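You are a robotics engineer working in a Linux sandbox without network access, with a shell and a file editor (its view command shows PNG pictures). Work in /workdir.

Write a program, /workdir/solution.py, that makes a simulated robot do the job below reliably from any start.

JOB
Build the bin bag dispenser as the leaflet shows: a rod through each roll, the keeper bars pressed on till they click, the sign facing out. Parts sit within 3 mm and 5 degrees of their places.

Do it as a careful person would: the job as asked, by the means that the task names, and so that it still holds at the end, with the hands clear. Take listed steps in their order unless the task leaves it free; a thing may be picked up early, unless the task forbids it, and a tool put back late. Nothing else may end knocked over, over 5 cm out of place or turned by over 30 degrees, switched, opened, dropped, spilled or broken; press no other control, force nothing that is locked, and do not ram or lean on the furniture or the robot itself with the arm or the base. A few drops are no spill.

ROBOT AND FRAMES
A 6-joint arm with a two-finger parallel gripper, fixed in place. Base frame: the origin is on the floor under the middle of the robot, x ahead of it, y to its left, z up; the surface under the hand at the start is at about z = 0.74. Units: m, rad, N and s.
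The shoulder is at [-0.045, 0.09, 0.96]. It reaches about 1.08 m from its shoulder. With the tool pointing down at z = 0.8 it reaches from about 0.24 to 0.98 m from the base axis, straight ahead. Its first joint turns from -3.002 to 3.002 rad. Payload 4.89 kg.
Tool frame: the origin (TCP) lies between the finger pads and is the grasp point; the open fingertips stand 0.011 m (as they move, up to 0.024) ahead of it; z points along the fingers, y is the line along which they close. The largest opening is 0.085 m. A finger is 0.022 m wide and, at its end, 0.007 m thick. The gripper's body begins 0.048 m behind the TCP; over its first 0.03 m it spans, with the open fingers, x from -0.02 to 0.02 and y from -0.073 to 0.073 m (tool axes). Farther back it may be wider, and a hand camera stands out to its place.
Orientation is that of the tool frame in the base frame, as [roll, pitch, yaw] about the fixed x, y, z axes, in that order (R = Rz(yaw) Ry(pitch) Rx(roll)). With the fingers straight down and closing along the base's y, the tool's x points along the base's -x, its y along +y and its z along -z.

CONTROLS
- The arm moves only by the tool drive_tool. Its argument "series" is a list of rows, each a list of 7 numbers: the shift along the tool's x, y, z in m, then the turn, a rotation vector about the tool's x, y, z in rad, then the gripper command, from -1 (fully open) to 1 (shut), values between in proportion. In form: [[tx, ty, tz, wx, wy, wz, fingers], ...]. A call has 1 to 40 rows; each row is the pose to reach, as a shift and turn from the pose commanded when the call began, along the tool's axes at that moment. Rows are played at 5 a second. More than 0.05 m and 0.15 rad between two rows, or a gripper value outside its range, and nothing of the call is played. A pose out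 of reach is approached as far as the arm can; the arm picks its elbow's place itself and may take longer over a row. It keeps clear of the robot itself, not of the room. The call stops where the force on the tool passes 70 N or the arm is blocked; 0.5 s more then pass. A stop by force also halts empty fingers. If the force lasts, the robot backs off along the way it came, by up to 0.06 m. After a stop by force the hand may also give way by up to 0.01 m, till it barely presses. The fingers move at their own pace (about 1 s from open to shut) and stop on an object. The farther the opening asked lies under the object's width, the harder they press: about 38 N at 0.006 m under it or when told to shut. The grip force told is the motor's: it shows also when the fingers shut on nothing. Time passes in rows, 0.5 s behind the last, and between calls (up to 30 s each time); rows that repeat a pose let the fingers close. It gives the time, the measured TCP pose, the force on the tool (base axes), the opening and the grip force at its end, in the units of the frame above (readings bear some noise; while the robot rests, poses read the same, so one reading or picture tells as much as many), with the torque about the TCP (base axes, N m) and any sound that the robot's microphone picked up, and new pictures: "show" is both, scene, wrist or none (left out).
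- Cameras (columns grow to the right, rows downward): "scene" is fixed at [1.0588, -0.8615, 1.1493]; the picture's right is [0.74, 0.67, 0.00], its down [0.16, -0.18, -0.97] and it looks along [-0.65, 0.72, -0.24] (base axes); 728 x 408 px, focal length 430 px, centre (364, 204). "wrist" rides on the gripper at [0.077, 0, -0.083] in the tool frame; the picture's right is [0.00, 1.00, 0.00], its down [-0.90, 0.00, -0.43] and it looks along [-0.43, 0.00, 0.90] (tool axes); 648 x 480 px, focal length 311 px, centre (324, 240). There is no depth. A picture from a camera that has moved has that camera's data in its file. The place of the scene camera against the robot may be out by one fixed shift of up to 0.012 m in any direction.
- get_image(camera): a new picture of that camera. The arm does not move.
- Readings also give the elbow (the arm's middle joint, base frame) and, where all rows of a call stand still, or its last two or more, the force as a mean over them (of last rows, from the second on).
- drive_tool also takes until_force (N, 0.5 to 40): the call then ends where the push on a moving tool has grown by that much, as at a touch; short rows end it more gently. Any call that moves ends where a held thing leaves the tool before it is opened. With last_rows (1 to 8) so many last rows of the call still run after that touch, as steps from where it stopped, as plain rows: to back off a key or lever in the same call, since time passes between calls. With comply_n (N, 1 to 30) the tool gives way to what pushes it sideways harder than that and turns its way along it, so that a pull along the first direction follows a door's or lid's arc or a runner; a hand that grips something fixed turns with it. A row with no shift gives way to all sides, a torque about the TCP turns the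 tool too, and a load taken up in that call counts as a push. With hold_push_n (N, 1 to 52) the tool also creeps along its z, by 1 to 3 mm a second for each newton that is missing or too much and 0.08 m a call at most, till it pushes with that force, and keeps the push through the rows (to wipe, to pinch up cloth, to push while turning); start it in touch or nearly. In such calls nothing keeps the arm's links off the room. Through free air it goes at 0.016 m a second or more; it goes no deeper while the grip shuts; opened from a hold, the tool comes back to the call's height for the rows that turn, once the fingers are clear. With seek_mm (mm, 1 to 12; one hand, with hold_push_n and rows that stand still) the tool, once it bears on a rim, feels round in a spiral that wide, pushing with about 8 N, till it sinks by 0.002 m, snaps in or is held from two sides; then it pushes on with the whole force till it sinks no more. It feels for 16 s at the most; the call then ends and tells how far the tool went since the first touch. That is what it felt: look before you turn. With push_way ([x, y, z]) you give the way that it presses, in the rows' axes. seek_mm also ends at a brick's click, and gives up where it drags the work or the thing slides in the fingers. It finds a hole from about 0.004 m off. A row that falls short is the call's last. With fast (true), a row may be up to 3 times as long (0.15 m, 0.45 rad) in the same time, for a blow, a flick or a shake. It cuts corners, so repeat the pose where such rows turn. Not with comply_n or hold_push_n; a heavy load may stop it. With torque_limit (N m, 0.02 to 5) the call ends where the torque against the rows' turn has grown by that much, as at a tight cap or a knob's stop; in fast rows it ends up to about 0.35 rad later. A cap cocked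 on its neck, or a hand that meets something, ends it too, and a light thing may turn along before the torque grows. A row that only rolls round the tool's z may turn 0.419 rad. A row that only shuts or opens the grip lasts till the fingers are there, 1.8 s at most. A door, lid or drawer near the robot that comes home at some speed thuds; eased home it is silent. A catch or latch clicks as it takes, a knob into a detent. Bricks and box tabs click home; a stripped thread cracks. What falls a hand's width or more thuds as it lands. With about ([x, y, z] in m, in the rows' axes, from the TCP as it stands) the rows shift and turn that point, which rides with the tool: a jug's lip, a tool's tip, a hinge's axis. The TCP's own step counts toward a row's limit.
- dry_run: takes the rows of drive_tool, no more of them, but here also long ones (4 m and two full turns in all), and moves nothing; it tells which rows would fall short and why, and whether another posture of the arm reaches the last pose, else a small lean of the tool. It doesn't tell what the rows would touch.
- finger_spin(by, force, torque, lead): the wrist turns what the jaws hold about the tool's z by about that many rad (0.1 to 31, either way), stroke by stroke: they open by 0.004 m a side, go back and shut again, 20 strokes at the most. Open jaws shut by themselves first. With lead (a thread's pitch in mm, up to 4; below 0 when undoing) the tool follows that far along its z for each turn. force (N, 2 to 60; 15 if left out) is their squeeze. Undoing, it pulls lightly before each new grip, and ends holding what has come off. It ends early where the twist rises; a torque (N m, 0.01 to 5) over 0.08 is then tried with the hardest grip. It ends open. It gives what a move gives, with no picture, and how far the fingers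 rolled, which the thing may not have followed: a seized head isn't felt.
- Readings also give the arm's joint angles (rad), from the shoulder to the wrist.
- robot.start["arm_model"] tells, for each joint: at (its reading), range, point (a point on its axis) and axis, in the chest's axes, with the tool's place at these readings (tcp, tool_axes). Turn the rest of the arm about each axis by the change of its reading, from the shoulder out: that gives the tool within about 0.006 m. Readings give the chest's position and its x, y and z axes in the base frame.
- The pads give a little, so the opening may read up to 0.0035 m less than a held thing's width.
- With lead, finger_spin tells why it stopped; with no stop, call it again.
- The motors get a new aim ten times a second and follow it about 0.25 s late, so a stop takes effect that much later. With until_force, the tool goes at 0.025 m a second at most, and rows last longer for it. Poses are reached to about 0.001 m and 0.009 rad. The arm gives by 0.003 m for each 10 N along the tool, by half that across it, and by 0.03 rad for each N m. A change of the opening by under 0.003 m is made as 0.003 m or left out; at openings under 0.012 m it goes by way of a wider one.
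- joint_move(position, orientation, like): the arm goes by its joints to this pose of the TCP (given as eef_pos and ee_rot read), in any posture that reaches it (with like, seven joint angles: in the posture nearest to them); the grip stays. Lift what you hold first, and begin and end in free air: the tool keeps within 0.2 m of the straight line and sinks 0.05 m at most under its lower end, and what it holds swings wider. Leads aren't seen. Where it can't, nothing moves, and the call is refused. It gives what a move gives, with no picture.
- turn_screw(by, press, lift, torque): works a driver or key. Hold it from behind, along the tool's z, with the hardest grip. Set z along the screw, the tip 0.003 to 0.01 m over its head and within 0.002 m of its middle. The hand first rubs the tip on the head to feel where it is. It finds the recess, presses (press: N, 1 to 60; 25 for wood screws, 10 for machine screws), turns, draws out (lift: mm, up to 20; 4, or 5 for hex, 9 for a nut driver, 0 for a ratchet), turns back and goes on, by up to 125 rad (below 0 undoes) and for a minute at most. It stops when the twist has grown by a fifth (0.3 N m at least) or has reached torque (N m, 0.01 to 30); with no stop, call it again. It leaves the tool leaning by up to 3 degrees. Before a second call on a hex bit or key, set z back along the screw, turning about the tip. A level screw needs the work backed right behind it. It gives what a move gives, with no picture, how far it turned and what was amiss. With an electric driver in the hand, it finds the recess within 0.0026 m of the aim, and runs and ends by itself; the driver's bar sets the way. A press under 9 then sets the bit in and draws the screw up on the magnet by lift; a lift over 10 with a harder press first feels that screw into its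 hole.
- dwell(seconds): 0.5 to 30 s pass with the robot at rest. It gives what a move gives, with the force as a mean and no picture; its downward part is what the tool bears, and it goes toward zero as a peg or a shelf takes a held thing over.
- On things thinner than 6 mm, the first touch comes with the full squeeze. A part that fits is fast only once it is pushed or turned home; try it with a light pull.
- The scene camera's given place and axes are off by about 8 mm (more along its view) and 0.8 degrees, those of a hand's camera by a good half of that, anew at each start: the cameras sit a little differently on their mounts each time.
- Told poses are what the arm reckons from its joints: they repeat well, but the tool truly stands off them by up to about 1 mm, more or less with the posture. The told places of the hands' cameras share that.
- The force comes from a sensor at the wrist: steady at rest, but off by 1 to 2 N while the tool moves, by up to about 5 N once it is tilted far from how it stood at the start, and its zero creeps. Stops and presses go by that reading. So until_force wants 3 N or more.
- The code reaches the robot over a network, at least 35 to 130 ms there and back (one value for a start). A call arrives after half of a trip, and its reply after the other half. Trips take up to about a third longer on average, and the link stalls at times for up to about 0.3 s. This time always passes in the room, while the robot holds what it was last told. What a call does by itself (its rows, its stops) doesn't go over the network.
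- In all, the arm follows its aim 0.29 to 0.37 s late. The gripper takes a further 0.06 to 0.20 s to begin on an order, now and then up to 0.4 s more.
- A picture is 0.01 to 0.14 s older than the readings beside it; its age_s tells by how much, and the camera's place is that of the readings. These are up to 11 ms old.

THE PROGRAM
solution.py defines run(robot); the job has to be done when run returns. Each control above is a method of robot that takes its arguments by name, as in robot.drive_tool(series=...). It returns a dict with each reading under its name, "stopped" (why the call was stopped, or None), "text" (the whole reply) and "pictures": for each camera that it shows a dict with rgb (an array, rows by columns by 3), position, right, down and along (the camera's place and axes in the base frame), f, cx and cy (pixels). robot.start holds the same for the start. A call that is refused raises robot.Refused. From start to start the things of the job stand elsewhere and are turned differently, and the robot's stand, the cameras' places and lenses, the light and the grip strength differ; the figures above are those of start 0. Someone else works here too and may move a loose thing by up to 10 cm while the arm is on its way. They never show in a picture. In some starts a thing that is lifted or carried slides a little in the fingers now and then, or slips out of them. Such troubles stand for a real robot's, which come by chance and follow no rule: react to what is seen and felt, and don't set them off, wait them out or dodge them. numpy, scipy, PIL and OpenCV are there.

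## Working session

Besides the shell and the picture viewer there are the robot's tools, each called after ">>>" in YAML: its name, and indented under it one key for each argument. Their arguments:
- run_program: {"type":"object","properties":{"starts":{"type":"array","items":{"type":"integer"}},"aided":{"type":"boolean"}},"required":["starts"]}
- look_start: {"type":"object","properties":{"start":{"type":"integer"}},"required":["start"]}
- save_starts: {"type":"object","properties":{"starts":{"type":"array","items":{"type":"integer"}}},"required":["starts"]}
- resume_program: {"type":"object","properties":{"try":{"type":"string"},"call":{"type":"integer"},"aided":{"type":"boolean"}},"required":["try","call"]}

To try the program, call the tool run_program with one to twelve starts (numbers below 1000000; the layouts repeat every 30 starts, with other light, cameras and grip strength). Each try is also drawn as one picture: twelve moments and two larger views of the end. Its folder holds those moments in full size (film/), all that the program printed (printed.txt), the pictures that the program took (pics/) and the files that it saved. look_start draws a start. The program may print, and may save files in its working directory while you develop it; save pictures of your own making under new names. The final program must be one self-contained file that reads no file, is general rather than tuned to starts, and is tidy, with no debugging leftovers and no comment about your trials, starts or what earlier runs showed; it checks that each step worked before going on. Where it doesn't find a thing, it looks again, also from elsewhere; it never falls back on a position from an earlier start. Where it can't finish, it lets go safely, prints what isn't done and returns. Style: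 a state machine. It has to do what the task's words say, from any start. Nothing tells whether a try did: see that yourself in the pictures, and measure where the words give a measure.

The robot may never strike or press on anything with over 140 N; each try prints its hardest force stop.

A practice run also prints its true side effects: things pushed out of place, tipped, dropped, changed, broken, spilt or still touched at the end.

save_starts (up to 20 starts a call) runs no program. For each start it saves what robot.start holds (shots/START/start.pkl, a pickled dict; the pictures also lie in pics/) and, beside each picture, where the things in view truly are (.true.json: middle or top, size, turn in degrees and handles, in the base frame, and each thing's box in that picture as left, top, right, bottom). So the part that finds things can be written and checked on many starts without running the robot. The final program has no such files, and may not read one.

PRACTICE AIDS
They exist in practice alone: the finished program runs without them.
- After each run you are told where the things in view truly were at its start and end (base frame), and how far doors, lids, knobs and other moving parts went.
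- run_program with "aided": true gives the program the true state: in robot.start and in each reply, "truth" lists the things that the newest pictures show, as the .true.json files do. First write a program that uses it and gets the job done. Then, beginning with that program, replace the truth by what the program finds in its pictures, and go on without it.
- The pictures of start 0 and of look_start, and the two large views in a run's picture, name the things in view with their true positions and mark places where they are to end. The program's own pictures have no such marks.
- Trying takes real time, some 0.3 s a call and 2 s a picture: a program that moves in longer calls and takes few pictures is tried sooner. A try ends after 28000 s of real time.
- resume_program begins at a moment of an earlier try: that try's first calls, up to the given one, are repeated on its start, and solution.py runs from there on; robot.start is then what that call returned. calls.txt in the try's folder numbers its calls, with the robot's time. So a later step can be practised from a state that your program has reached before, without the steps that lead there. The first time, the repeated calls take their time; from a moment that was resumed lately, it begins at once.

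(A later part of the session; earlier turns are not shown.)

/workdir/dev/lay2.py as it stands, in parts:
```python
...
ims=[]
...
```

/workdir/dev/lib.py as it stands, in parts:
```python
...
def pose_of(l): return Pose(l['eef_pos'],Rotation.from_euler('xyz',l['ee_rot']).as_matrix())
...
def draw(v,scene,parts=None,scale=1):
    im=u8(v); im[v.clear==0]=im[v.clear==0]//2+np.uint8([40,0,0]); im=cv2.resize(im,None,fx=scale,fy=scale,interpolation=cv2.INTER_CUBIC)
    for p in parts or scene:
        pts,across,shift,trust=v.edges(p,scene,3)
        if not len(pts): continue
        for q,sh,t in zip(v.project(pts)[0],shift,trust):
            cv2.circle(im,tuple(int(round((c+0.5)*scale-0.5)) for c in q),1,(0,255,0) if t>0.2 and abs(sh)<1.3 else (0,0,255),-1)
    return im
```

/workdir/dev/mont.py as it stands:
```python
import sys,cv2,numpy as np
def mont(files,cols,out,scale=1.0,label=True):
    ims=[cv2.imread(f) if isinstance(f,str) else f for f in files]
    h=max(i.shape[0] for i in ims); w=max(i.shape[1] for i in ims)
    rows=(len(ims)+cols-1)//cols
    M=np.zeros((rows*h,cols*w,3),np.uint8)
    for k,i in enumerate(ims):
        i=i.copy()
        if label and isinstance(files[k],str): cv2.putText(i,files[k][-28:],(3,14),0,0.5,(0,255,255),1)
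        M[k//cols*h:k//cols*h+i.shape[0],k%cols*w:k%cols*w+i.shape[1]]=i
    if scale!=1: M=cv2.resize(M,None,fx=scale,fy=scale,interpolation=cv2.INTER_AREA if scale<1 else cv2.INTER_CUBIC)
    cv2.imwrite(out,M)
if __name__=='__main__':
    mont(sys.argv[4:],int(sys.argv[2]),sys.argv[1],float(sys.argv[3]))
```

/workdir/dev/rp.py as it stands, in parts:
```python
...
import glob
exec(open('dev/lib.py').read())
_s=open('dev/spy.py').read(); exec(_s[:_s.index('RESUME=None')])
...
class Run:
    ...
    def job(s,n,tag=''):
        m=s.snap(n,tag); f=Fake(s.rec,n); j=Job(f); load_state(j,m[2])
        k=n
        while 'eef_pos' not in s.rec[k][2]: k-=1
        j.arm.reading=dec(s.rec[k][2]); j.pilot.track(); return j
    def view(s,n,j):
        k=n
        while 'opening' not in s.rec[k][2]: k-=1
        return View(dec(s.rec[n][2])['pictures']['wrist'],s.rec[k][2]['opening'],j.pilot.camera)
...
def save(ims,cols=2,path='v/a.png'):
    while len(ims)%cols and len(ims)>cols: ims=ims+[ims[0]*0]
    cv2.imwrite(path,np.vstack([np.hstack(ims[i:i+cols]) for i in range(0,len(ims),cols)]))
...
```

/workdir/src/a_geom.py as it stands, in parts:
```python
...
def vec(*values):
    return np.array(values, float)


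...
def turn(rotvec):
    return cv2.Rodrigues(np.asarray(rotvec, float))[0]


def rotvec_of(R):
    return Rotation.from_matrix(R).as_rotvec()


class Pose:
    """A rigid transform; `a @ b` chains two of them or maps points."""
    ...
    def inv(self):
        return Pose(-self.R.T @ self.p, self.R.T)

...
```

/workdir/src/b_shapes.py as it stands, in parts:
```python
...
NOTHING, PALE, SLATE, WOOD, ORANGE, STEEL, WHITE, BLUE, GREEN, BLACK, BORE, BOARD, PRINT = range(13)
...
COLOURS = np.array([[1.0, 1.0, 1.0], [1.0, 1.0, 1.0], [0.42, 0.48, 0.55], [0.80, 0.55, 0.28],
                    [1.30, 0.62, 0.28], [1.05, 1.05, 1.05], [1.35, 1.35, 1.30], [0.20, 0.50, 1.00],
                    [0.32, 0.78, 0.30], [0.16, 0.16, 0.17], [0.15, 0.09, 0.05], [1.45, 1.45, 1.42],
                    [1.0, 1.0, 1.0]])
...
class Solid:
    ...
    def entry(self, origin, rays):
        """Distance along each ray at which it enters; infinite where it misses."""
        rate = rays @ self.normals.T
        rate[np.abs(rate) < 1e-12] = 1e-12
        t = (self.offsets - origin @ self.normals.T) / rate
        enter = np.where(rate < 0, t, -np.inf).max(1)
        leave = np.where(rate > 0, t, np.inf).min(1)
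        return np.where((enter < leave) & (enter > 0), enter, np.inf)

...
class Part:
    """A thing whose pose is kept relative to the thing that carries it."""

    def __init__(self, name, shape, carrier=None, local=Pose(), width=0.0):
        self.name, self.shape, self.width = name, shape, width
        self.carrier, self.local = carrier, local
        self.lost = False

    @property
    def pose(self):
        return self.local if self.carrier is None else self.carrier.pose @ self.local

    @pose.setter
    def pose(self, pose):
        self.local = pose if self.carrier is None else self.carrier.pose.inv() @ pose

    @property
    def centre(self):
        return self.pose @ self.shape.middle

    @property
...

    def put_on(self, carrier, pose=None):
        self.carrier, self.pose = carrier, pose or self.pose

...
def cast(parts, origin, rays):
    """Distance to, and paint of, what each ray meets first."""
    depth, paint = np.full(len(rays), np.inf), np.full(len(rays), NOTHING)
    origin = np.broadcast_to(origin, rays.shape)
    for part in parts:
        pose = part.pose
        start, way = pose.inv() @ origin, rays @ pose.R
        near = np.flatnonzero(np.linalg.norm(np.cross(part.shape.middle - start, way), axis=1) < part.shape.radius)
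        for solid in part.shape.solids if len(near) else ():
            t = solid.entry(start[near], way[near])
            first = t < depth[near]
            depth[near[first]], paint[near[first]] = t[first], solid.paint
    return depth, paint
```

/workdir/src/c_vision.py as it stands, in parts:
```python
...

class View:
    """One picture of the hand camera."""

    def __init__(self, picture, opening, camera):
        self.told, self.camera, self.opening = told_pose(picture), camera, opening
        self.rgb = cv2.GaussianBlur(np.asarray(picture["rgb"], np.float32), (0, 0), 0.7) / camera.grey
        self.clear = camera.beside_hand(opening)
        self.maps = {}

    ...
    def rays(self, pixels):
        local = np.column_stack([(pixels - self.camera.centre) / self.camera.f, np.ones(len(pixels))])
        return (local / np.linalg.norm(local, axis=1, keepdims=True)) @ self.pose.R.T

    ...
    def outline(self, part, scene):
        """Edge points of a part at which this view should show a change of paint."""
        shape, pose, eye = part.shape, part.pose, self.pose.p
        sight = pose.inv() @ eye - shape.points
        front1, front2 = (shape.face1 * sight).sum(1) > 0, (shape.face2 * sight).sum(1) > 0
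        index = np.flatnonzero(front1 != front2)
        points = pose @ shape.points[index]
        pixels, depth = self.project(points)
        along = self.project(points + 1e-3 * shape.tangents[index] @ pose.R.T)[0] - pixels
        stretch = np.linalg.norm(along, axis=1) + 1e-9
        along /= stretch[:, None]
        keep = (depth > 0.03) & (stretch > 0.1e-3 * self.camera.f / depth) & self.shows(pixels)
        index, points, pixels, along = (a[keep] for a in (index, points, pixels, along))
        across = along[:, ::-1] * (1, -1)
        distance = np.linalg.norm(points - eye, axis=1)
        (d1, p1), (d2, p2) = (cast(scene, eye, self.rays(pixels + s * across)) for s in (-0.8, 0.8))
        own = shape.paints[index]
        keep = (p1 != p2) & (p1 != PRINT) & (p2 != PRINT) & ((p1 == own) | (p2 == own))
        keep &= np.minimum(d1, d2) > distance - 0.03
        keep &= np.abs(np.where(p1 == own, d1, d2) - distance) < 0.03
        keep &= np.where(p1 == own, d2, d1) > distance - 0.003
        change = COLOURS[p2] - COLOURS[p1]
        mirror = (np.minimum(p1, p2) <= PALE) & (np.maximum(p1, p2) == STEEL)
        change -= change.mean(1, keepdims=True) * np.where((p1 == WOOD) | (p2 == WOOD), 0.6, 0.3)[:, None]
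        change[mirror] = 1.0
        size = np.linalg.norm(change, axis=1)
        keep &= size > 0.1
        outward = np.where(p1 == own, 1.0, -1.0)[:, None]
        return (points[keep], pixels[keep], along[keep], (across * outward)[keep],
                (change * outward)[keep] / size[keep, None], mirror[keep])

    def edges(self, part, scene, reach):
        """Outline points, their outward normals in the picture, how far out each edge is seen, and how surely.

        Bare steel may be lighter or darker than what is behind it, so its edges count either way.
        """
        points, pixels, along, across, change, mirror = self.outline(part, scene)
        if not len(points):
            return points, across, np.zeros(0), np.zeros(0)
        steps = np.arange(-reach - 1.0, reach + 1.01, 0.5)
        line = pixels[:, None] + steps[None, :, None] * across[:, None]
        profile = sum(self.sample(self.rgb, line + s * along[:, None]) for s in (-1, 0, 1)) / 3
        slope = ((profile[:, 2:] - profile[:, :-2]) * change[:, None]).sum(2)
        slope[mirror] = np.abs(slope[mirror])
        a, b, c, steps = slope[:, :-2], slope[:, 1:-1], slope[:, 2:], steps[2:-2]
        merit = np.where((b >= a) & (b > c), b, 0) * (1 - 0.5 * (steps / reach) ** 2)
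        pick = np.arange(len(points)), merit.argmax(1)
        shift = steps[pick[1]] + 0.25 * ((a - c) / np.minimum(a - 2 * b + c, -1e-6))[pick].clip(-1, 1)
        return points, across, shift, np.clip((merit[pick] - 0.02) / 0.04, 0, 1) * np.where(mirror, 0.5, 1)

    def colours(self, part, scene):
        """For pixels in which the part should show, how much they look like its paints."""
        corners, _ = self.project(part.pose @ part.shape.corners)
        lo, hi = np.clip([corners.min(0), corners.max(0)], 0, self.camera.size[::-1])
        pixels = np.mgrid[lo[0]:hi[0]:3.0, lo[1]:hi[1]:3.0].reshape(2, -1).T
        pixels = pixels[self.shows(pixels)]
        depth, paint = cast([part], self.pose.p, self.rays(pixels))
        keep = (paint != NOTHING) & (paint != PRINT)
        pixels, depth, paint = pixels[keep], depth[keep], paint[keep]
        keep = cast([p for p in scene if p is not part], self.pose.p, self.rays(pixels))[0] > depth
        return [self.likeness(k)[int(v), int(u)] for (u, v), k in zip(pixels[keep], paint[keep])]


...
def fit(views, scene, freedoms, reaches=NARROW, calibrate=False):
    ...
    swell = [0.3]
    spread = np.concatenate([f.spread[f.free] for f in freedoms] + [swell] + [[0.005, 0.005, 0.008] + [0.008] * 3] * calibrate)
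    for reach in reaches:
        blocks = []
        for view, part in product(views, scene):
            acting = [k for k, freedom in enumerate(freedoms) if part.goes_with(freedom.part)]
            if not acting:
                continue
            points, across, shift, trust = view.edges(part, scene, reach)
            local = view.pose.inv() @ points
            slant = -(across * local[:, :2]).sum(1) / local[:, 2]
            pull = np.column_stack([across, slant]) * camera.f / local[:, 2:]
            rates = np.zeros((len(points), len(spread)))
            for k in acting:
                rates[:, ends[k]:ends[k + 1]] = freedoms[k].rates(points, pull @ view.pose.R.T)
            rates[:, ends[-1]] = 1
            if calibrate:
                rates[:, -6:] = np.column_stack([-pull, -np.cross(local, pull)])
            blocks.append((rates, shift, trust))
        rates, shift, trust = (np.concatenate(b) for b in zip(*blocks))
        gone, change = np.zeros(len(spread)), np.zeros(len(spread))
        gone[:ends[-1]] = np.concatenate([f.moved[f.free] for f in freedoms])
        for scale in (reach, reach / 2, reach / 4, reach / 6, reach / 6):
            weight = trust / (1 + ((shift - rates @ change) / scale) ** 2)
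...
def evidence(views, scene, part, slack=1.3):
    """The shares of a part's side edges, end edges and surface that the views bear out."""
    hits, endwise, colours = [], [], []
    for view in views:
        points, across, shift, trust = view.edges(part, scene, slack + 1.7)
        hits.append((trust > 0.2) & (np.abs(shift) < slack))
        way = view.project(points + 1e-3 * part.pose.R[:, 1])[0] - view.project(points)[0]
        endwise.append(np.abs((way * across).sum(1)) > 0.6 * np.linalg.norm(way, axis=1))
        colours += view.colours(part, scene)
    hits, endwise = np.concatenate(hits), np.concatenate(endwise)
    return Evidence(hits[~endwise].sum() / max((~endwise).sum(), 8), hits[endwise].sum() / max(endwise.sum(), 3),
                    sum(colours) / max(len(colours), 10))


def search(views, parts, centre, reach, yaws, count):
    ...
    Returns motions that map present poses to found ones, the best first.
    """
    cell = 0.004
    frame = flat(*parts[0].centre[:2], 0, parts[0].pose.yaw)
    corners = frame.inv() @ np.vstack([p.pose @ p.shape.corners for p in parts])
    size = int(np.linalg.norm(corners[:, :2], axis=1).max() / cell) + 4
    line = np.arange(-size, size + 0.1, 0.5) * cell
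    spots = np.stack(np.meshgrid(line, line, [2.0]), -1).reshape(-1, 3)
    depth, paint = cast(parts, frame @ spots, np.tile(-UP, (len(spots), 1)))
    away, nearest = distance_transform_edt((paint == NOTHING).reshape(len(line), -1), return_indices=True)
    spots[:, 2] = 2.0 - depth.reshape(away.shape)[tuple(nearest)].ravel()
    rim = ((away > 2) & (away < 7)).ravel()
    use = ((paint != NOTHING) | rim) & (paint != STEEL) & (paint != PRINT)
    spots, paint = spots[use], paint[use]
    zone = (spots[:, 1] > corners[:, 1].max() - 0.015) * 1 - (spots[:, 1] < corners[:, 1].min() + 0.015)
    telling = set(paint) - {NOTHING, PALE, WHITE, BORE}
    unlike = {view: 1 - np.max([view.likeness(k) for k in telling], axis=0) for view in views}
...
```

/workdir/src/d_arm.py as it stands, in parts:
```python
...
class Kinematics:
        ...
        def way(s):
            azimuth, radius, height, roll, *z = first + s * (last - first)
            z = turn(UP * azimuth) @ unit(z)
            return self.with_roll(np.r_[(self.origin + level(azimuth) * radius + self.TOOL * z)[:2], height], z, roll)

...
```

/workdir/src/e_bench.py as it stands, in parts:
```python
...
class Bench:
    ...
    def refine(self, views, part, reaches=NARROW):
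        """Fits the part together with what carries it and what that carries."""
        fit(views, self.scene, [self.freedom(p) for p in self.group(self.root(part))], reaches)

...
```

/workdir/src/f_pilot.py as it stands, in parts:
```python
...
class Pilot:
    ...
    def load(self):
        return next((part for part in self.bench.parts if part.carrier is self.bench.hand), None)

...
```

```bash
cd /workdir; sed -n '/== PLATE/,$p' runs/010_start0/log.txt; python dev/rp.py 10 74
```

```text
== PLATE 24 t 40.9 cpu 48
    .25 t=75.2 18r  [0.56, 0.3196, 1.0267] F[-1.2, 1.5, 0.7] o=0.0851
  seen#26 plate rack True 98/83/89 err [1.0, 1.6, 0.7] tilt 0
  seen#26 side plate True 92/100/92 err [0.7, 1.1, 0.7] tilt 0
    .27 t=77.8 7r  [0.4789, 0.2664, 0.8755] F[-0.2, 1.0, 0.3] o=0.0216
  seen#28 side plate True 93/100/96 err [0.7, 1.0, 0.7] tilt 0
    .29 t=79.8 5r  [0.4792, 0.2665, 0.8443] F[-0.8, 1.3, 1.1] o=0.0216
    .30 t=81.1 3r  [0.4791, 0.2666, 0.8453] F[0.0, 1.0, 1.4] o=0.0216
    .31 t=82.4 3r  [0.4791, 0.2665, 0.8452] F[-0.2, 1.0, 0.9] o=0.0216
    .32 t=84.7 8r 7 [0.4794, 0.2668, 0.815] F[0.0, 0.0, 1.2] o=0.0216
    .33 t=86.2 1r  [0.4793, 0.2668, 0.815] F[-0.4, 0.2, 0.7] o=0.0061
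    .34 t=87.4 3r  [0.4781, 0.2666, 0.8447] F[0.0, 1.7, -0.9] o=0.0061
    .35 t=88.9 4r  [0.4791, 0.2663, 0.8755] F[-1.2, 0.7, -1.0] o=0.0061
  seen#36 side plate True 100/100/82 err [0.7, 1.7, -0.5] tilt 0
    .37 t=93.1 16r  [0.3085, 0.468, 0.9342] F[-0.7, 1.8, 0.6] o=0.0061
  seen#38 side plate False 97/0/88 err [1.2, 1.8, 2.7] tilt 3
  seen#38 side plate False 97/0/88 err [1.2, 1.8, 2.8] tilt 3
  seen#38 side plate False 90/0/89 err [1.2, 4.8, 8.9] tilt 3
  seen#38 side plate True 90/33/89 err [1.1, 6.0, 8.4] tilt 3
  one#38 base True 79/100/97 err [-0.4, -0.5, 0.7] tilt 0
    .39 t=95.2 5r  [0.3068, 0.467, 0.8427] F[-0.8, 2.0, 0.4] o=0.0061
  seen#40 side plate False 100/0/91 err [1.2, 6.9, 5.7] tilt 7
  seen#40 side plate False 100/0/91 err [1.2, 6.9, 5.6] tilt 7
  seen#40 side plate False 95/0/91 err [1.2, 10.6, 10.2] tilt 7
  seen#40 side plate False 95/0/91 err [1.2, 10.6, 10.3] tilt 7
  seen#40 side plate True 100/100/91 err [1.4, 2.0, -0.7] tilt 7
  one#40 base True 100/100/97 err [-0.9, -0.8, 0.7] tilt 0
    .41 t=97.0 3r  [0.3085, 0.4666, 0.8402] F[-0.5, 1.2, -0.4] o=0.0061
    .42 t=98.3 3r  [0.3071, 0.4667, 0.8398] F[0.4, 1.5, -1.1] o=0.0061
    .43 t=99.6 3r  [0.3076, 0.4673, 0.8395] F[-0.3, 1.2, -0.7] o=0.0061
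    .44 t=101.8 7r 14 [0.3078, 0.4669, 0.8186] F[-1.0, 0.7, 1.2] o=0.0061 STOP stopped in row 7: the force on the tool changed by as much a
    .45 t=102.9 1r  [0.3078, 0.4669, 0.8186] F[-1.1, 1.3, 0.8] o=0.016
    .46 t=104.2 3r  [0.3075, 0.4665, 0.8485] F[-0.6, 0.0, 0.6] o=0.016
    .47 t=105.3 2r  [0.3077, 0.4668, 0.8788] F[0.5, 0.7, 0.8] o=0.016
    .48 t=107.5 7r  [0.4525, 0.4605, 0.9979] F[-0.8, 0.6, 0.7] o=0.0848
  seen#49 base True 96/97/98 err [-0.8, -0.7, 0.7] tilt 0
  seen#49 base True 96/97/98 err [-0.8, -0.7, 0.7] tilt 0
  seen#49 side plate True 100/100/95 err [0.6, 1.5, 1.0] tilt 0
  misfit [0.4 0.3 0.6]
== PLATE 49 t 107.5 cpu 51
    .50 t=110.5 8r  [0.5917, 0.2825, 1.0256] F[-0.8, 0.3, 0.6] o=0.0848
  seen#51 plate rack True 100/100/92 err [1.0, 1.6, 0.7] tilt 0
  seen#51 side plate True 99/100/88 err [1.0, 1.4, 0.7] tilt 0
    .52 t=113.0 7r  [0.5082, 0.2329, 0.8754] F[-0.2, 0.6, 0.8] o=0.0224
  seen#53 side plate True 93/100/94 err [1.1, 1.3, 0.7] tilt 0
    .54 t=114.9 5r  [0.5083, 0.2329, 0.8447] F[0.0, 1.1, 1.0] o=0.0224
    .55 t=116.2 3r  [0.5089, 0.232, 0.8448] F[-0.2, 0.6, 0.7] o=0.0224
    .56 t=117.5 3r  [0.5083, 0.2329, 0.8456] F[0.0, 0.6, 0.0] o=0.0224
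    .57 t=119.8 8r 7 [0.5087, 0.2329, 0.8154] F[-0.2, 0.9, 0.6] o=0.0224
    .58 t=121.3 1r  [0.5087, 0.2329, 0.8155] F[-0.2, 1.1, 0.6] o=0.0061
    .59 t=122.6 3r  [0.5081, 0.232, 0.8446] F[-0.8, 0.7, -0.8] o=0.0061
    .60 t=124.0 4r  [0.5087, 0.2329, 0.8754] F[0.0, 0.7, -1.3] o=0.0061
  seen#61 side plate True 86/100/76 err [1.5, 1.6, 0.5] tilt 0
    .62 t=126.1 6r  [0.4279, 0.3186, 0.934] F[0.7, 0.8, -0.3] o=0.0061
  seen#63 side plate True 100/100/92 err [1.3, 1.4, -1.0] tilt 0
  one#63 base True 66/100/98 err [-1.2, -0.5, 0.7] tilt 0
    .64 t=128.1 5r  [0.4281, 0.3186, 0.8469] F[0.1, 1.4, -0.6] o=0.0061
  seen#65 side plate True 96/33/96 err [0.9, -0.6, 0.3] tilt 0
  one#65 base True 100/100/95 err [-0.8, -0.9, 0.7] tilt 0
    .66 t=129.7 3r  [0.4284, 0.3199, 0.8371] F[-0.5, 0.7, 0.0] o=0.0061
    .67 t=131.0 3r  [0.4287, 0.3209, 0.8369] F[-0.6, 0.8, -0.4] o=0.0061
    .68 t=132.3 3r  [0.4296, 0.3202, 0.8377] F[-0.4, 0.8, -0.6] o=0.0061
    .69 t=134.3 8r 14 [0.4267, 0.3183, 0.8217] F[-3.0, -1.8, 2.6] o=0.0061 STOP stopped in row 7: the force on the tool changed by as much a
    .70 t=136.0 1r  [0.4265, 0.3183, 0.8217] F[0.3, 0.7, 0.0] o=0.016
    .71 t=137.3 3r  [0.4287, 0.32, 0.8512] F[0.2, -0.2, 0.4] o=0.016
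    .72 t=138.3 2r  [0.4264, 0.318, 0.8818] F[-1.0, 0.5, 0.1] o=0.016
    .73 t=140.6 7r  [0.4538, 0.4602, 0.9989] F[-0.3, 0.6, 0.0] o=0.0851
  seen#74 base True 100/100/99 err [-0.8, -0.9, 0.7] tilt 0
  seen#74 base True 97/100/99 err [-0.8, -0.9, 0.7] tilt 0
  seen#74 side plate False 0/0/95 err [1.0, 0.5, -4.0] tilt 0
!! the side plate is not seen in its place
```

View /workdir/v/a.png

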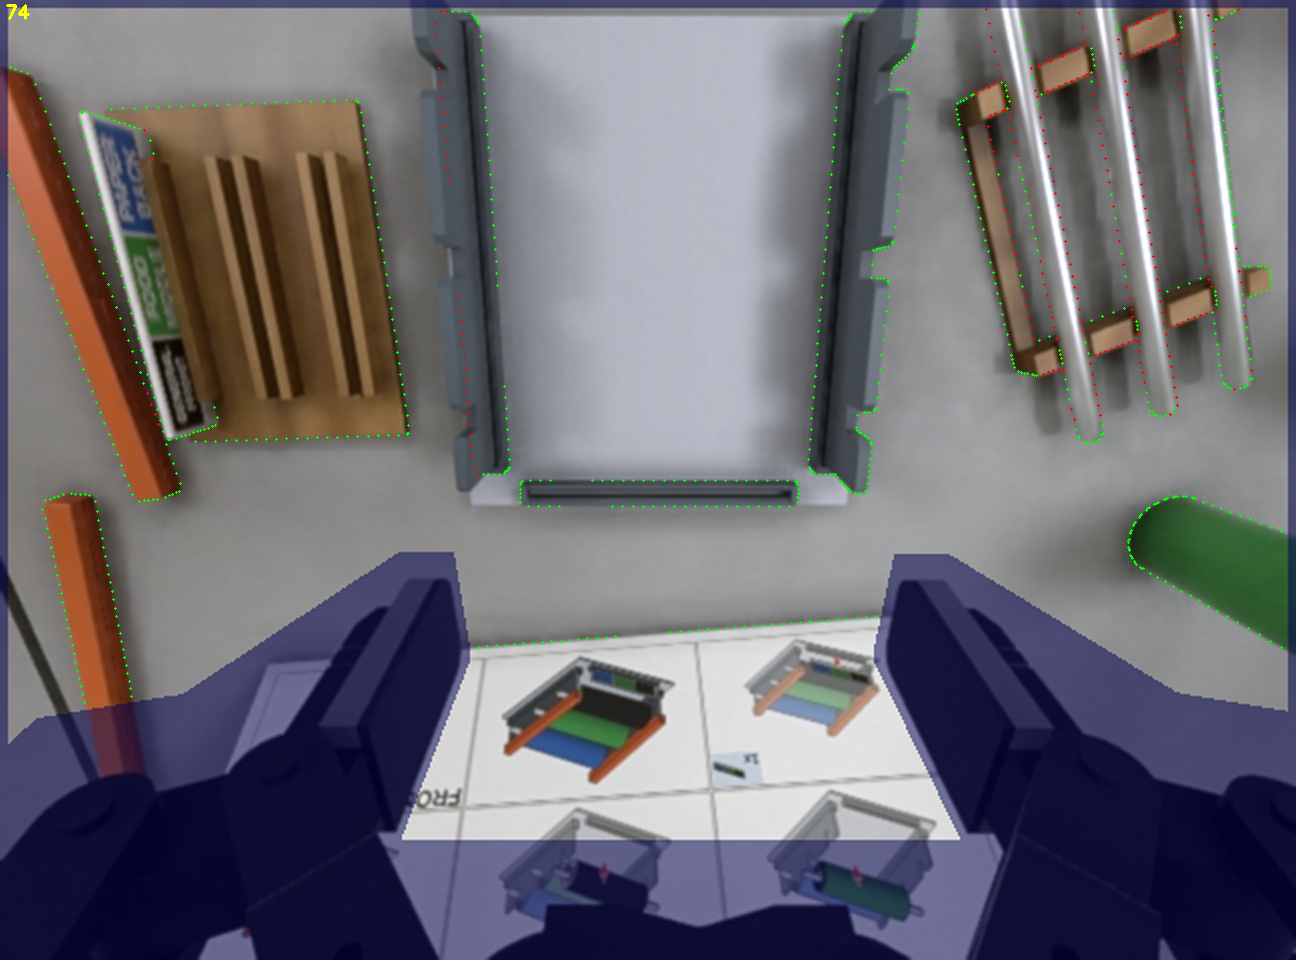

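```bash
cd /workdir; python dev/rp.py 10 36 38 40 65
```

```text
(no output)
```

View /workdir/v/a.png

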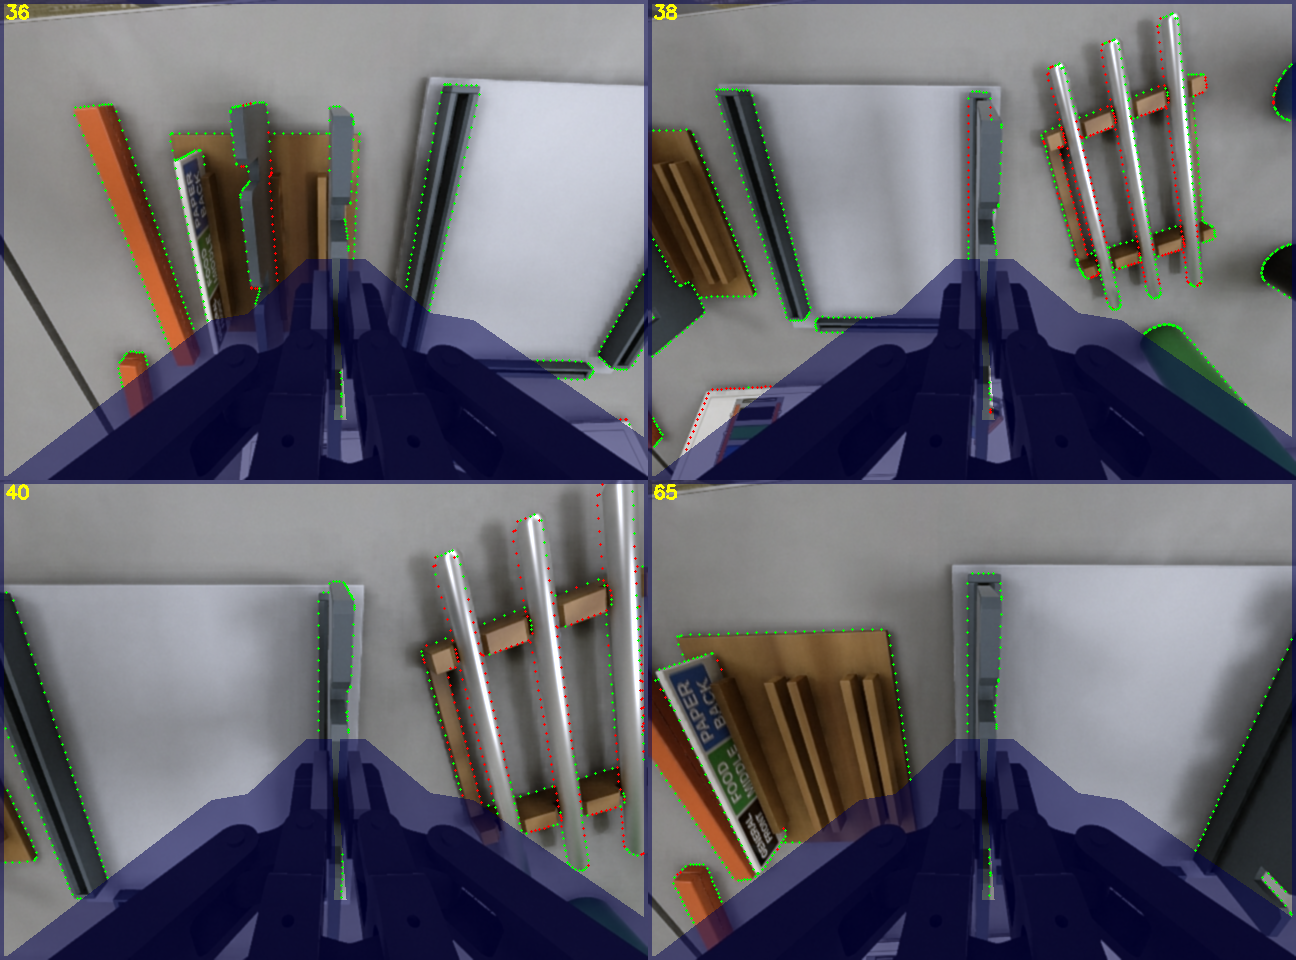

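```bash
cd /workdir; python - <<'E'
exec(open('dev/rp.py').read())
r=Run(10)
for n in (28,36,38,40,49,53,61,63,65,74):
    l=r.rec[n][2]; tool=pose_of(r.rec[n-1][2])
    ts=[t for t in l['truth'] if t['name']=='side plate']
    t=min(ts,key=lambda t:np.linalg.norm(vec(*t['centre'])-tool.p))
    print(n,(tool.inv()@vec(*t['centre'])*1000).round(1),'tool lean',round(math.degrees(math.asin(tool.R[2,0])),1),{k:v for k,v in t.items() if k not in('name','box')})
print([ (n,r.rec[n][2]['gripper_force'],r.rec[n][2]['wrist_torque']) for n in (33,34,35,37,39,41,42,43,44,58,59,60,62,64,68,69)])
print(r.rec[69][2]['stopped'])
E
```

```text
28 [-35.7   0.7  96.3] tool lean 0.3 {'centre': [0.505, 0.29, 0.779], 'size': [0.006, 0.21, 0.066], 'yaw': -49.0, 'tilt': 0, 'foot_top_z': [0.746, 0.812]}
36 [-34.4   0.2  36.5] tool lean -0.0 {'centre': [0.505, 0.289, 0.839], 'size': [0.006, 0.21, 0.066], 'yaw': -49.0, 'tilt': 0, 'foot_top_z': [0.806, 0.873]}
38 [-33.7   1.1  39.2] tool lean 0.0 {'centre': [0.334, 0.49, 0.895], 'size': [0.006, 0.21, 0.066], 'yaw': -51.0, 'tilt': 3, 'foot_top_z': [0.856, 0.933]}
40 [-33.2   0.8  39.2] tool lean 4.6 {'centre': [0.33, 0.486, 0.801], 'size': [0.006, 0.21, 0.066], 'yaw': -51.0, 'tilt': 7, 'foot_top_z': [0.755, 0.847]}
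49 [ 39.3  96.5 225.4] tool lean 8.7 {'centre': [0.335, 0.489, 0.781], 'size': [0.006, 0.21, 0.066], 'yaw': -51.0, 'tilt': 0, 'foot_top_z': [0.748, 0.814]}
53 [-35.1   0.4  96.2] tool lean 0.3 {'centre': [0.534, 0.256, 0.779], 'size': [0.006, 0.21, 0.066], 'yaw': -49.0, 'tilt': 0, 'foot_top_z': [0.746, 0.812]}
61 [-34.4   1.   37.2] tool lean 0.3 {'centre': [0.534, 0.256, 0.838], 'size': [0.006, 0.21, 0.066], 'yaw': -49.0, 'tilt': 0, 'foot_top_z': [0.805, 0.872]}
63 [-34.3   0.9  36.1] tool lean -0.2 {'centre': [0.454, 0.341, 0.898], 'size': [0.006, 0.21, 0.066], 'yaw': -51.0, 'tilt': 0, 'foot_top_z': [0.864, 0.931]}
65 [-34.8   0.6  36.1] tool lean -0.3 {'centre': [0.455, 0.341, 0.811], 'size': [0.006, 0.21, 0.066], 'yaw': -51.0, 'tilt': 0, 'foot_top_z': [0.777, 0.844]}
74 [ 39.9 -93.4 226.6] tool lean 8.9 {'centre': [0.454, 0.341, 0.781], 'size': [0.006, 0.21, 0.066], 'yaw': -51.0, 'tilt': 0, 'foot_top_z': [0.748, 0.814]}
[(33, 36.9, [0.0, -0.04, 0.02]), (34, 36.4, [-0.24, 0.04, 0.01]), (35, 36.6, [-0.14, -0.14, 0.01]), (37, 37.0, [-0.26, -0.08, 0.02]), (39, 37.2, [-0.29, -0.11, 0.05]), (41, 36.5, [-0.19, -0.04, 0.01]), (42, 37.2, [-0.23, 0.09, 0.02]), (43, 36.6, [-0.2, -0.01, 0.01]), (44, 36.9, [-0.06, -0.19, -0.07]), (58, 36.5, [-0.15, -0.03, 0.03]), (59, 36.5, [-0.11, -0.1, 0.0]), (60, 36.5, [-0.11, 0.01, 0.02]), (62, 36.7, [-0.12, 0.12, 0.02]), (64, 37.0, [-0.2, 0.05, 0.02]), (68, 37.3, [-0.14, -0.03, 0.02]), (69, 36.6, [-0.08, -0.04, 0.03])]
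stopped in row 7: the force on the tool changed by as much as was asked; the commanded pose now lies on the row's line, as far along as the tool got
```

```bash
cd /workdir; python - <<'E'
exec(open('dev/rp.py').read())
r=Run(10)
cmd=pose_of(r.rec[0][2])
for n,(name,kw,l) in enumerate(r.rec):
    if name!='drive_tool': continue
    row=kw['series'][-1]; prev=cmd; cmd=cmd@Pose(row[:3],turn(row[3:6])); m=pose_of(l)
    print(n,len(kw['series']),'mv',((cmd.p-prev.p)*1000).round(1),'e',((m.p-cmd.p)*1000).round(1),(rotvec_of(m.R@cmd.R.T)*1000).round(1),'STOP' if l['stopped'] else '')
    if l['stopped']: cmd=m
E
```

```text
1 17 mv [ 229.  -446.4  107. ] e [ 0.5 -0.1 -0.1] [ 1.7 -0.9  3.1] 
3 8 mv [-7.010e+01  2.232e+02 -2.000e-01] e [-0.4  0.1 -0.1] [ 0.2  2.9 -1. ] 
5 8 mv [-157.9  171.8   -0.2] e [-0.   0.   0.1] [ 0.9  0.5 -1.1] 
7 9 mv [-2.162e+02  8.950e+01  1.000e-01] e [0.1 0.2 0.1] [3.2 1.7 1. ] 
9 8 mv [ 34.9 196.9 -30.4] e [-0.3 -0.1  0.6] [-4.   1.4 -3.2] 
11 11 mv [ 2.964e+02 -1.212e+02 -1.000e-01] e [0.  0.1 0.6] [ 1.2  1.9 -0.4] 
13 11 mv [ 215.9 -237.3    0.8] e [ 0.1 -0.  -0.6] [2.6 2.7 2. ] 
15 11 mv [  95.6 -305.6    1.5] e [-0.2  0.1 -0. ] [ 2.5 -1.3  0.3] 
17 19 mv [-350.5  366.   -98.3] e [-0.2  0.4 -0. ] [-2.7  1.4  0.6] 
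19 13 mv [-27.3 -51.6 -23.5] e [-0.1  0.1 -0.2] [ 0.5  0.5 -1.7] 
21 14 mv [107.7 -18.   10.8] e [ 0.7  0.1 -0.4] [-1.3  0.7  1.8] 
23 10 mv [-77.1  13.7  30.4] e [-0.2 -0.3  0.2] [4.  3.7 3.3] 
25 18 mv [171.1 -54.9 -54.7] e [-0.4  0.   0.3] [ 2.4 -0.7  2.4] 
27 7 mv [ -81.   -53.3 -151.4] e [-0.5  0.1  0.5] [-2.4  1.8  1.6] 
29 5 mv [  0.1   0.2 -30.4] e [-0.3 -0.  -0.3] [0.7 1.7 0.1] 
30 3 mv [-0.2  0.1  0.8] e [-0.1  0.  -0.1] [ 4.4  1.  -1.4] 
31 3 mv [-0.1 -0.  -0.2] e [ 0.  -0.  -0.1] [ 7.4  1.  -2.9] 
32 8 mv [ -0.1  -0.2 -30.1] e [ 0.4  0.4 -0.2] [-0.3  0.9 -4.4] 
33 1 mv [0. 0. 0.] e [ 0.3  0.4 -0.2] [-1.   0.2  4.6] 
34 3 mv [-0.3 -0.3 30.1] e [-0.6  0.5 -0.6] [0.7 1.7 3.1] 
35 4 mv [ 0.8  0.  30.4] e [-0.3  0.2 -0.2] [2.5 3.2 1.6] 
37 16 mv [-171.1  201.8   58.2] e [0.1 0.1 0.3] [2.6 1.7 5.9] 
39 5 mv [ -0.5  -1.3 -91.2] e [-1.   0.4 -0. ] [-2.  -0.9 -2.7] 
41 3 mv [ 0.7 -0.1 -2.8] e [-0.   0.1  0.3] [-3.5 -0.1  4.1] 
42 3 mv [-1.   0.3 -0.3] e [-0.4 -0.1  0.3] [ 1.  -3.5 -0. ] 
43 3 mv [0.4 0.2 0.1] e [-0.3  0.4 -0.1] [-1.1 -2.  -4.2] 
44 7 mv [ -0.1  -0.5 -27.8] e [0.  0.4 6.8] [-2.5 -1.2 -1.5] STOP
45 1 mv [0. 0. 0.] e [0. 0. 0.] [0. 0. 0.] 
46 3 mv [-0.1  0.1 30. ] e [-0.2 -0.5 -0.1] [0. 0. 0.] 
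47 2 mv [ 0.2  0.6 30.1] e [-0.2 -0.8  0.1] [1.6 1.3 0.1] 
48 7 mv [144.6  -6.3 120.1] e [ 0.1 -0.8 -0.9] [-0.   2.6  2.2] 
50 8 mv [ 139.3 -178.3   28.1] e [-0.1 -0.5 -1.3] [ 2.1 -0.9  1.8] 
52 7 mv [ -83.4  -50.2 -150.3] e [-0.2  0.  -1.2] [-0.7  3.3  1.6] 
54 5 mv [  0.3  -0.3 -30.3] e [-0.4  0.4 -1.6] [4.  2.2 2.7] 
55 3 mv [ 0.1 -0.3  0.4] e [ 0.  -0.2 -1.9] [8.8 1.  3.8] 
56 3 mv [-0.5  0.6  0.3] e [-0.1  0.1 -1.5] [1.4 1.2 2.8] 
57 8 mv [  0.2  -0.4 -30.5] e [ 0.1  0.6 -1.2] [3.3 0.2 1.9] 
58 1 mv [0. 0. 0.] e [ 0.1  0.6 -1.1] [3.3 0.2 1.9] 
59 3 mv [-0.3 -0.2 29.6] e [-0.3 -0.1 -1.6] [ 5.3 -0.7  1. ] 
60 4 mv [ 0.3  0.7 30.5] e [-0.   0.1 -1.3] [1.7 2.8 1. ] 
62 6 mv [-81.1  86.2  58.5] e [ 0.3 -0.4 -1.3] [3.4 3.6 1.2] 
64 5 mv [  0.2  -0.1 -87.4] e [ 0.4 -0.3 -1. ] [-0.4  0.1  3. ] 
66 3 mv [ 0.8  1.5 -9.7] e [-0.1 -0.5 -1. ] [6.  1.9 3.3] 
67 3 mv [0.5 0.2 0.1] e [-0.3  0.2 -1.3] [ 6.  -1.4  4.6] 
68 3 mv [ 0.2 -0.8  0.3] e [ 0.4  0.3 -0.8] [-1.8  1.8  4.9] 
69 8 mv [ -0.7   0.  -28.7] e [-1.8 -1.7 12. ] [-0.  -5.2  5.2] STOP
70 1 mv [0. 0. 0.] e [-0.2  0.   0. ] [ 1.7  1.4 -2. ] 
71 3 mv [-0.  0. 30.] e [ 2.   1.7 -0.5] [ 0.4  2.9 -2. ] 
72 2 mv [-2.2 -1.8 30.5] e [ 1.9  1.5 -0.4] [ 0.4  2.9 -2. ] 
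73 7 mv [ 25.6 142.3 116.9] e [ 3.8  1.4 -0.2] [-1.5  7.8 -2.2] 
```

```bash
cd /workdir; python - <<'E'
exec(open('dev/rp.py').read())
r=Run(10); ims=[]
for n in (28,36,38,40,61,63,65):
    j=r.job(n); v=r.view(n,j); im=np.clip(v.rgb[80:300,310:370,::-1]*260,0,255).astype(np.uint8)
    ims.append(cv2.resize(im,None,fx=3,fy=3,interpolation=cv2.INTER_CUBIC))
save(ims,7)
E
```

```text
(no output)
```

View /workdir/v/a.png

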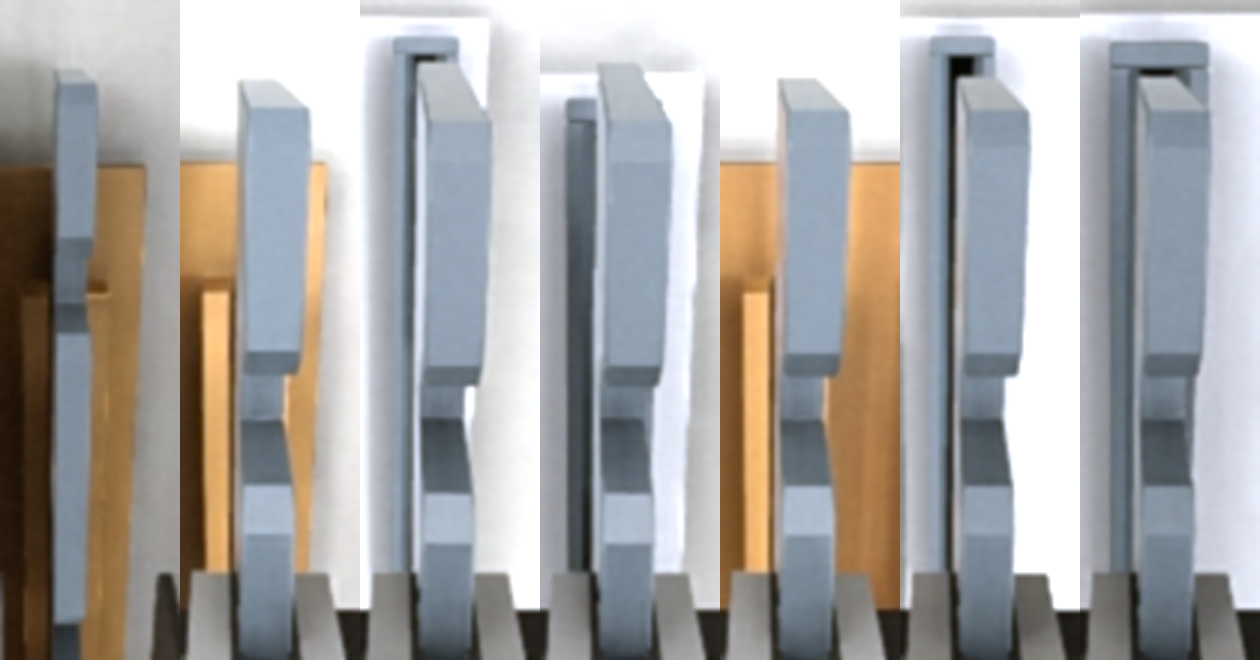

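```bash
cd /workdir; python - <<'E'
def sub(f,a,b,c=1):
    s=open(f).read(); assert s.count(a)>=1,(f,a); open(f,'w').write(s.replace(a,b) if c==0 else s.replace(a,b,c))
f='src/b_shapes.py'
sub(f,'''        """Distance along each ray at which it enters; infinite where it misses."""''','''        """Distance along each ray at which it enters (infinite where it misses), and the normal there."""''')
sub(f,'''        enter = np.where(rate < 0, t, -np.inf).max(1)
        leave = np.where(rate > 0, t, np.inf).min(1)
        return np.where((enter < leave) & (enter > 0), enter, np.inf)''','''        entries = np.where(rate < 0, t, -np.inf)
        enter, leave = entries.max(1), np.where(rate > 0, t, np.inf).min(1)
        return np.where((enter < leave) & (enter > 0), enter, np.inf), self.normals[entries.argmax(1)]''')
sub(f,'''    """Distance to, and paint of, what each ray meets first."""
    depth, paint = np.full(len(rays), np.inf), np.full(len(rays), NOTHING)''','''    """Distance to, paint of and normal of what each ray meets first."""
    depth, paint, facing = np.full(len(rays), np.inf), np.full(len(rays), NOTHING), np.zeros((len(rays), 3))''')
sub(f,'''            t = solid.entry(start[near], way[near])
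            first = t < depth[near]
            depth[near[first]], paint[near[first]] = t[first], solid.paint
    return depth, paint''','''            t, normal = solid.entry(start[near], way[near])
            first = t < depth[near]
            hit = near[first]
            depth[hit], paint[hit], facing[hit] = t[first], solid.paint, normal[first] @ pose.R.T
    return depth, paint, facing''')
sub(f,'''    def put_on(self''','''    @property
    def held(self):
        return self.carrier is not None and self.carrier.name == "hand"

    def put_on(self''')
f='src/c_vision.py'
sub(f,'''        """Edge points of a part at which this view should show a change of paint."""''','''        """Edge points of a part at which this view should show a change of paint or, on a held part, of shade."""''')
sub(f,"index = np.flatnonzero(front1 != front2)","index = np.flatnonzero(front1 | front2 if part.held else front1 != front2)")
sub(f,'''        (d1, p1), (d2, p2) = (cast(scene, eye, self.rays(pixels + s * across)) for s in (-0.8, 0.8))
        own = shape.paints[index]
        keep = (p1 != p2) & (p1 != PRINT) & (p2 != PRINT) & ((p1 == own) | (p2 == own))
        keep &= np.minimum(d1, d2) > distance - 0.03
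        keep &= np.abs(np.where(p1 == own, d1, d2) - distance) < 0.03
        keep &= np.where(p1 == own, d2, d1) > distance - 0.003
        change = COLOURS[p2] - COLOURS[p1]
        mirror = (np.minimum(p1, p2) <= PALE) & (np.maximum(p1, p2) == STEEL)
''','''        (d1, p1, n1), (d2, p2, n2) = (cast(scene, eye, self.rays(pixels + s * across)) for s in (-0.8, 0.8))
        own = shape.paints[index]
        crease = part.held & (p1 == p2) & ((n1 * n2).sum(1) < 0.8)
        first = np.where(crease, np.abs(d1 - distance) < np.abs(d2 - distance), p1 == own)
        keep = ((p1 != p2) | crease) & (p1 != PRINT) & (p2 != PRINT) & (np.where(first, p1, p2) == own)
        keep &= np.abs(np.where(first, d1, d2) - distance) < 0.03
        keep &= np.where(first, d2, d1) > distance - 0.003
        change = COLOURS[p2] - COLOURS[p1]
        mirror = crease | (np.minimum(p1, p2) <= PALE) & (np.maximum(p1, p2) == STEEL)
''')
sub(f,'''        outward = np.where(p1 == own, 1.0, -1.0)[:, None]
        return (points[keep], pixels[keep], along[keep], (across * outward)[keep],
                (change * outward)[keep] / size[keep, None], mirror[keep])''','''        outward = np.where(first, 1.0, -1.0)[:, None]
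        return (points[keep], pixels[keep], along[keep], (across * outward)[keep],
                (change * outward)[keep] / size[keep, None], mirror[keep], crease[keep])''')
sub(f,'''        """Outline points, their outward normals in the picture, how far out each edge is seen, and how surely.

        Bare steel may be lighter or darker than what is behind it, so its edges count either way.
        """
        points, pixels, along, across, change, mirror = self.outline(part, scene)
        if not len(points):
            return points, across, np.zeros(0), np.zeros(0)''','''        """Outline points, their outward normals in the picture, how far out each edge is seen, and how surely.

        Creases and bare steel may be lighter on either side, so their edges count either way.
        """
        points, pixels, along, across, change, mirror, crease = self.outline(part, scene)
        if not len(points):
            return Edges(points, across, np.zeros(0), np.zeros(0), crease)''')
sub(f,'''        return points, across, shift, np.clip((merit[pick] - 0.02) / 0.04, 0, 1) * np.where(mirror, 0.5, 1)''',
'''        trust = np.clip((merit[pick] - 0.02) / 0.04, 0, 1) * np.where(mirror & ~crease, 0.5, 1)
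        return Edges(points, across, shift, trust, crease)''')
sub(f,'''class View:''','''Edges = namedtuple("Edges", "points across shift trust crease")


class View:''')
sub(f,"depth, paint = cast([part]","depth, paint, _ = cast([part]")
sub(f,"depth, paint = cast(parts, frame","depth, paint, _ = cast(parts, frame")
sub(f,"points, across, shift, trust = view.edges(part, scene, reach)","points, across, shift, trust, crease = view.edges(part, scene, reach)")
sub(f,"rates[:, ends[-1]] = 1","rates[:, ends[-1]] = ~crease")
sub(f,"points, across, shift, trust = view.edges(part, scene, slack + 1.7)","points, across, shift, trust, _ = view.edges(part, scene, slack + 1.7)")
sub('dev/lib.py',"pts,across,shift,trust=v.edges","pts,across,shift,trust,_=v.edges")
E
cat > dev/t2.py <<'E'
exec(open('dev/rp.py').read())
r=Run(10); ims=[]
for n0,ns in ((36,(36,38,40)),(61,(61,63,65))):
  start=r.job(n0).pilot.load.local
  for n in ns:
    j=r.job(n); v=r.view(n,j); p=j.pilot.load; res=[]
    t0=time.time()
    for x,pitch in product((0,-0.003,0.003,-0.006,0.006),(0,-0.06,0.06)):
        p.local=Pose((x,0,0),turn((0,pitch,0)))@start
        j.bench.refine([v],p); e=evidence([v],j.bench.scene,p)
        d=p.local@start.inv()
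        res.append((round(e.sides+e.ends,2),x,pitch,(p.local@p.shape.middle*1000).round(1).tolist(),round(math.degrees(rotvec_of(d.R)[1]),1),p.local))
    print(n,res[0][:5],round(time.time()-t0,1)); res.sort(key=lambda a:-a[0])
    for a in res[:3]+res[-1:]: print('    ',a[:5])
    p.local=res[0][5]; ims.append(draw(v,j.bench.scene,[p],3)[240:900,930:1110])
save(ims,6)
E
python dev/t2.py
```

```text
36 (np.float64(1.37), 0, 0, [-36.1, -0.7, 36.3], -0.3) 0.7
     (np.float64(1.37), 0, 0, [-36.1, -0.7, 36.3], -0.3)
     (np.float64(1.31), 0, 0.06, [-36.1, -0.7, 36.2], -0.3)
     (np.float64(1.23), -0.003, 0, [-35.1, -0.8, 36.5], 2.0)
     (np.float64(0.66), 0.006, 0.06, [-25.8, -1.1, 40.3], 6.4)
38 (np.float64(1.38), 0, 0, [-34.6, -0.3, 37.3], 2.2) 0.5
     (np.float64(1.42), 0, -0.06, [-31.5, -0.5, 30.1], 2.7)
     (np.float64(1.38), 0, 0, [-34.6, -0.3, 37.3], 2.2)
     (np.float64(1.37), 0, 0.06, [-34.7, -0.3, 37.5], 2.3)
     (np.float64(0.79), -0.006, 0, [-41.1, -0.6, 34.1], 0.2)
40 (np.float64(1.44), 0, 0, [-35.0, -0.5, 38.9], 2.6) 0.4
     (np.float64(1.44), 0, 0, [-35.0, -0.5, 38.9], 2.6)
     (np.float64(1.41), 0, 0.06, [-35.0, -0.5, 39.1], 2.7)
     (np.float64(1.38), -0.003, 0, [-34.6, -1.1, 32.0], 2.3)
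     (np.float64(0.85), 0.006, 0.06, [-25.0, -1.3, 37.1], 6.4)
61 (np.float64(1.4), 0, 0, [-36.0, -0.8, 36.8], -0.2) 0.4
     (np.float64(1.4), 0, 0, [-36.0, -0.8, 36.8], -0.2)
     (np.float64(1.4), 0, -0.06, [-36.1, -0.8, 36.7], -0.3)
     (np.float64(1.4), 0, 0.06, [-36.0, -0.8, 36.8], -0.2)
     (np.float64(0.67), -0.006, 0, [-40.2, -0.8, 33.1], -0.3)
63 (np.float64(1.51), 0, 0, [-35.7, -0.6, 37.0], -0.1) 0.4
     (np.float64(1.51), 0, 0, [-35.7, -0.6, 37.0], -0.1)
     (np.float64(1.49), 0, -0.06, [-35.7, -0.6, 36.9], -0.1)
     (np.float64(1.36), 0, 0.06, [-33.8, -0.7, 36.8], 2.6)
     (np.float64(0.77), -0.006, 0, [-40.0, -0.7, 33.3], -0.3)
65 (np.float64(1.31), 0, 0, [-35.9, -0.4, 36.5], -0.1) 0.4
     (np.float64(1.46), 0, -0.06, [-35.9, -0.5, 36.5], -0.1)
     (np.float64(1.41), -0.003, -0.06, [-35.5, -0.7, 29.5], -0.3)
     (np.float64(1.33), 0.003, 0, [-31.6, -0.6, 33.4], 1.0)
     (np.float64(1.05), -0.006, 0.06, [-36.1, -0.5, 35.8], 3.8)
```

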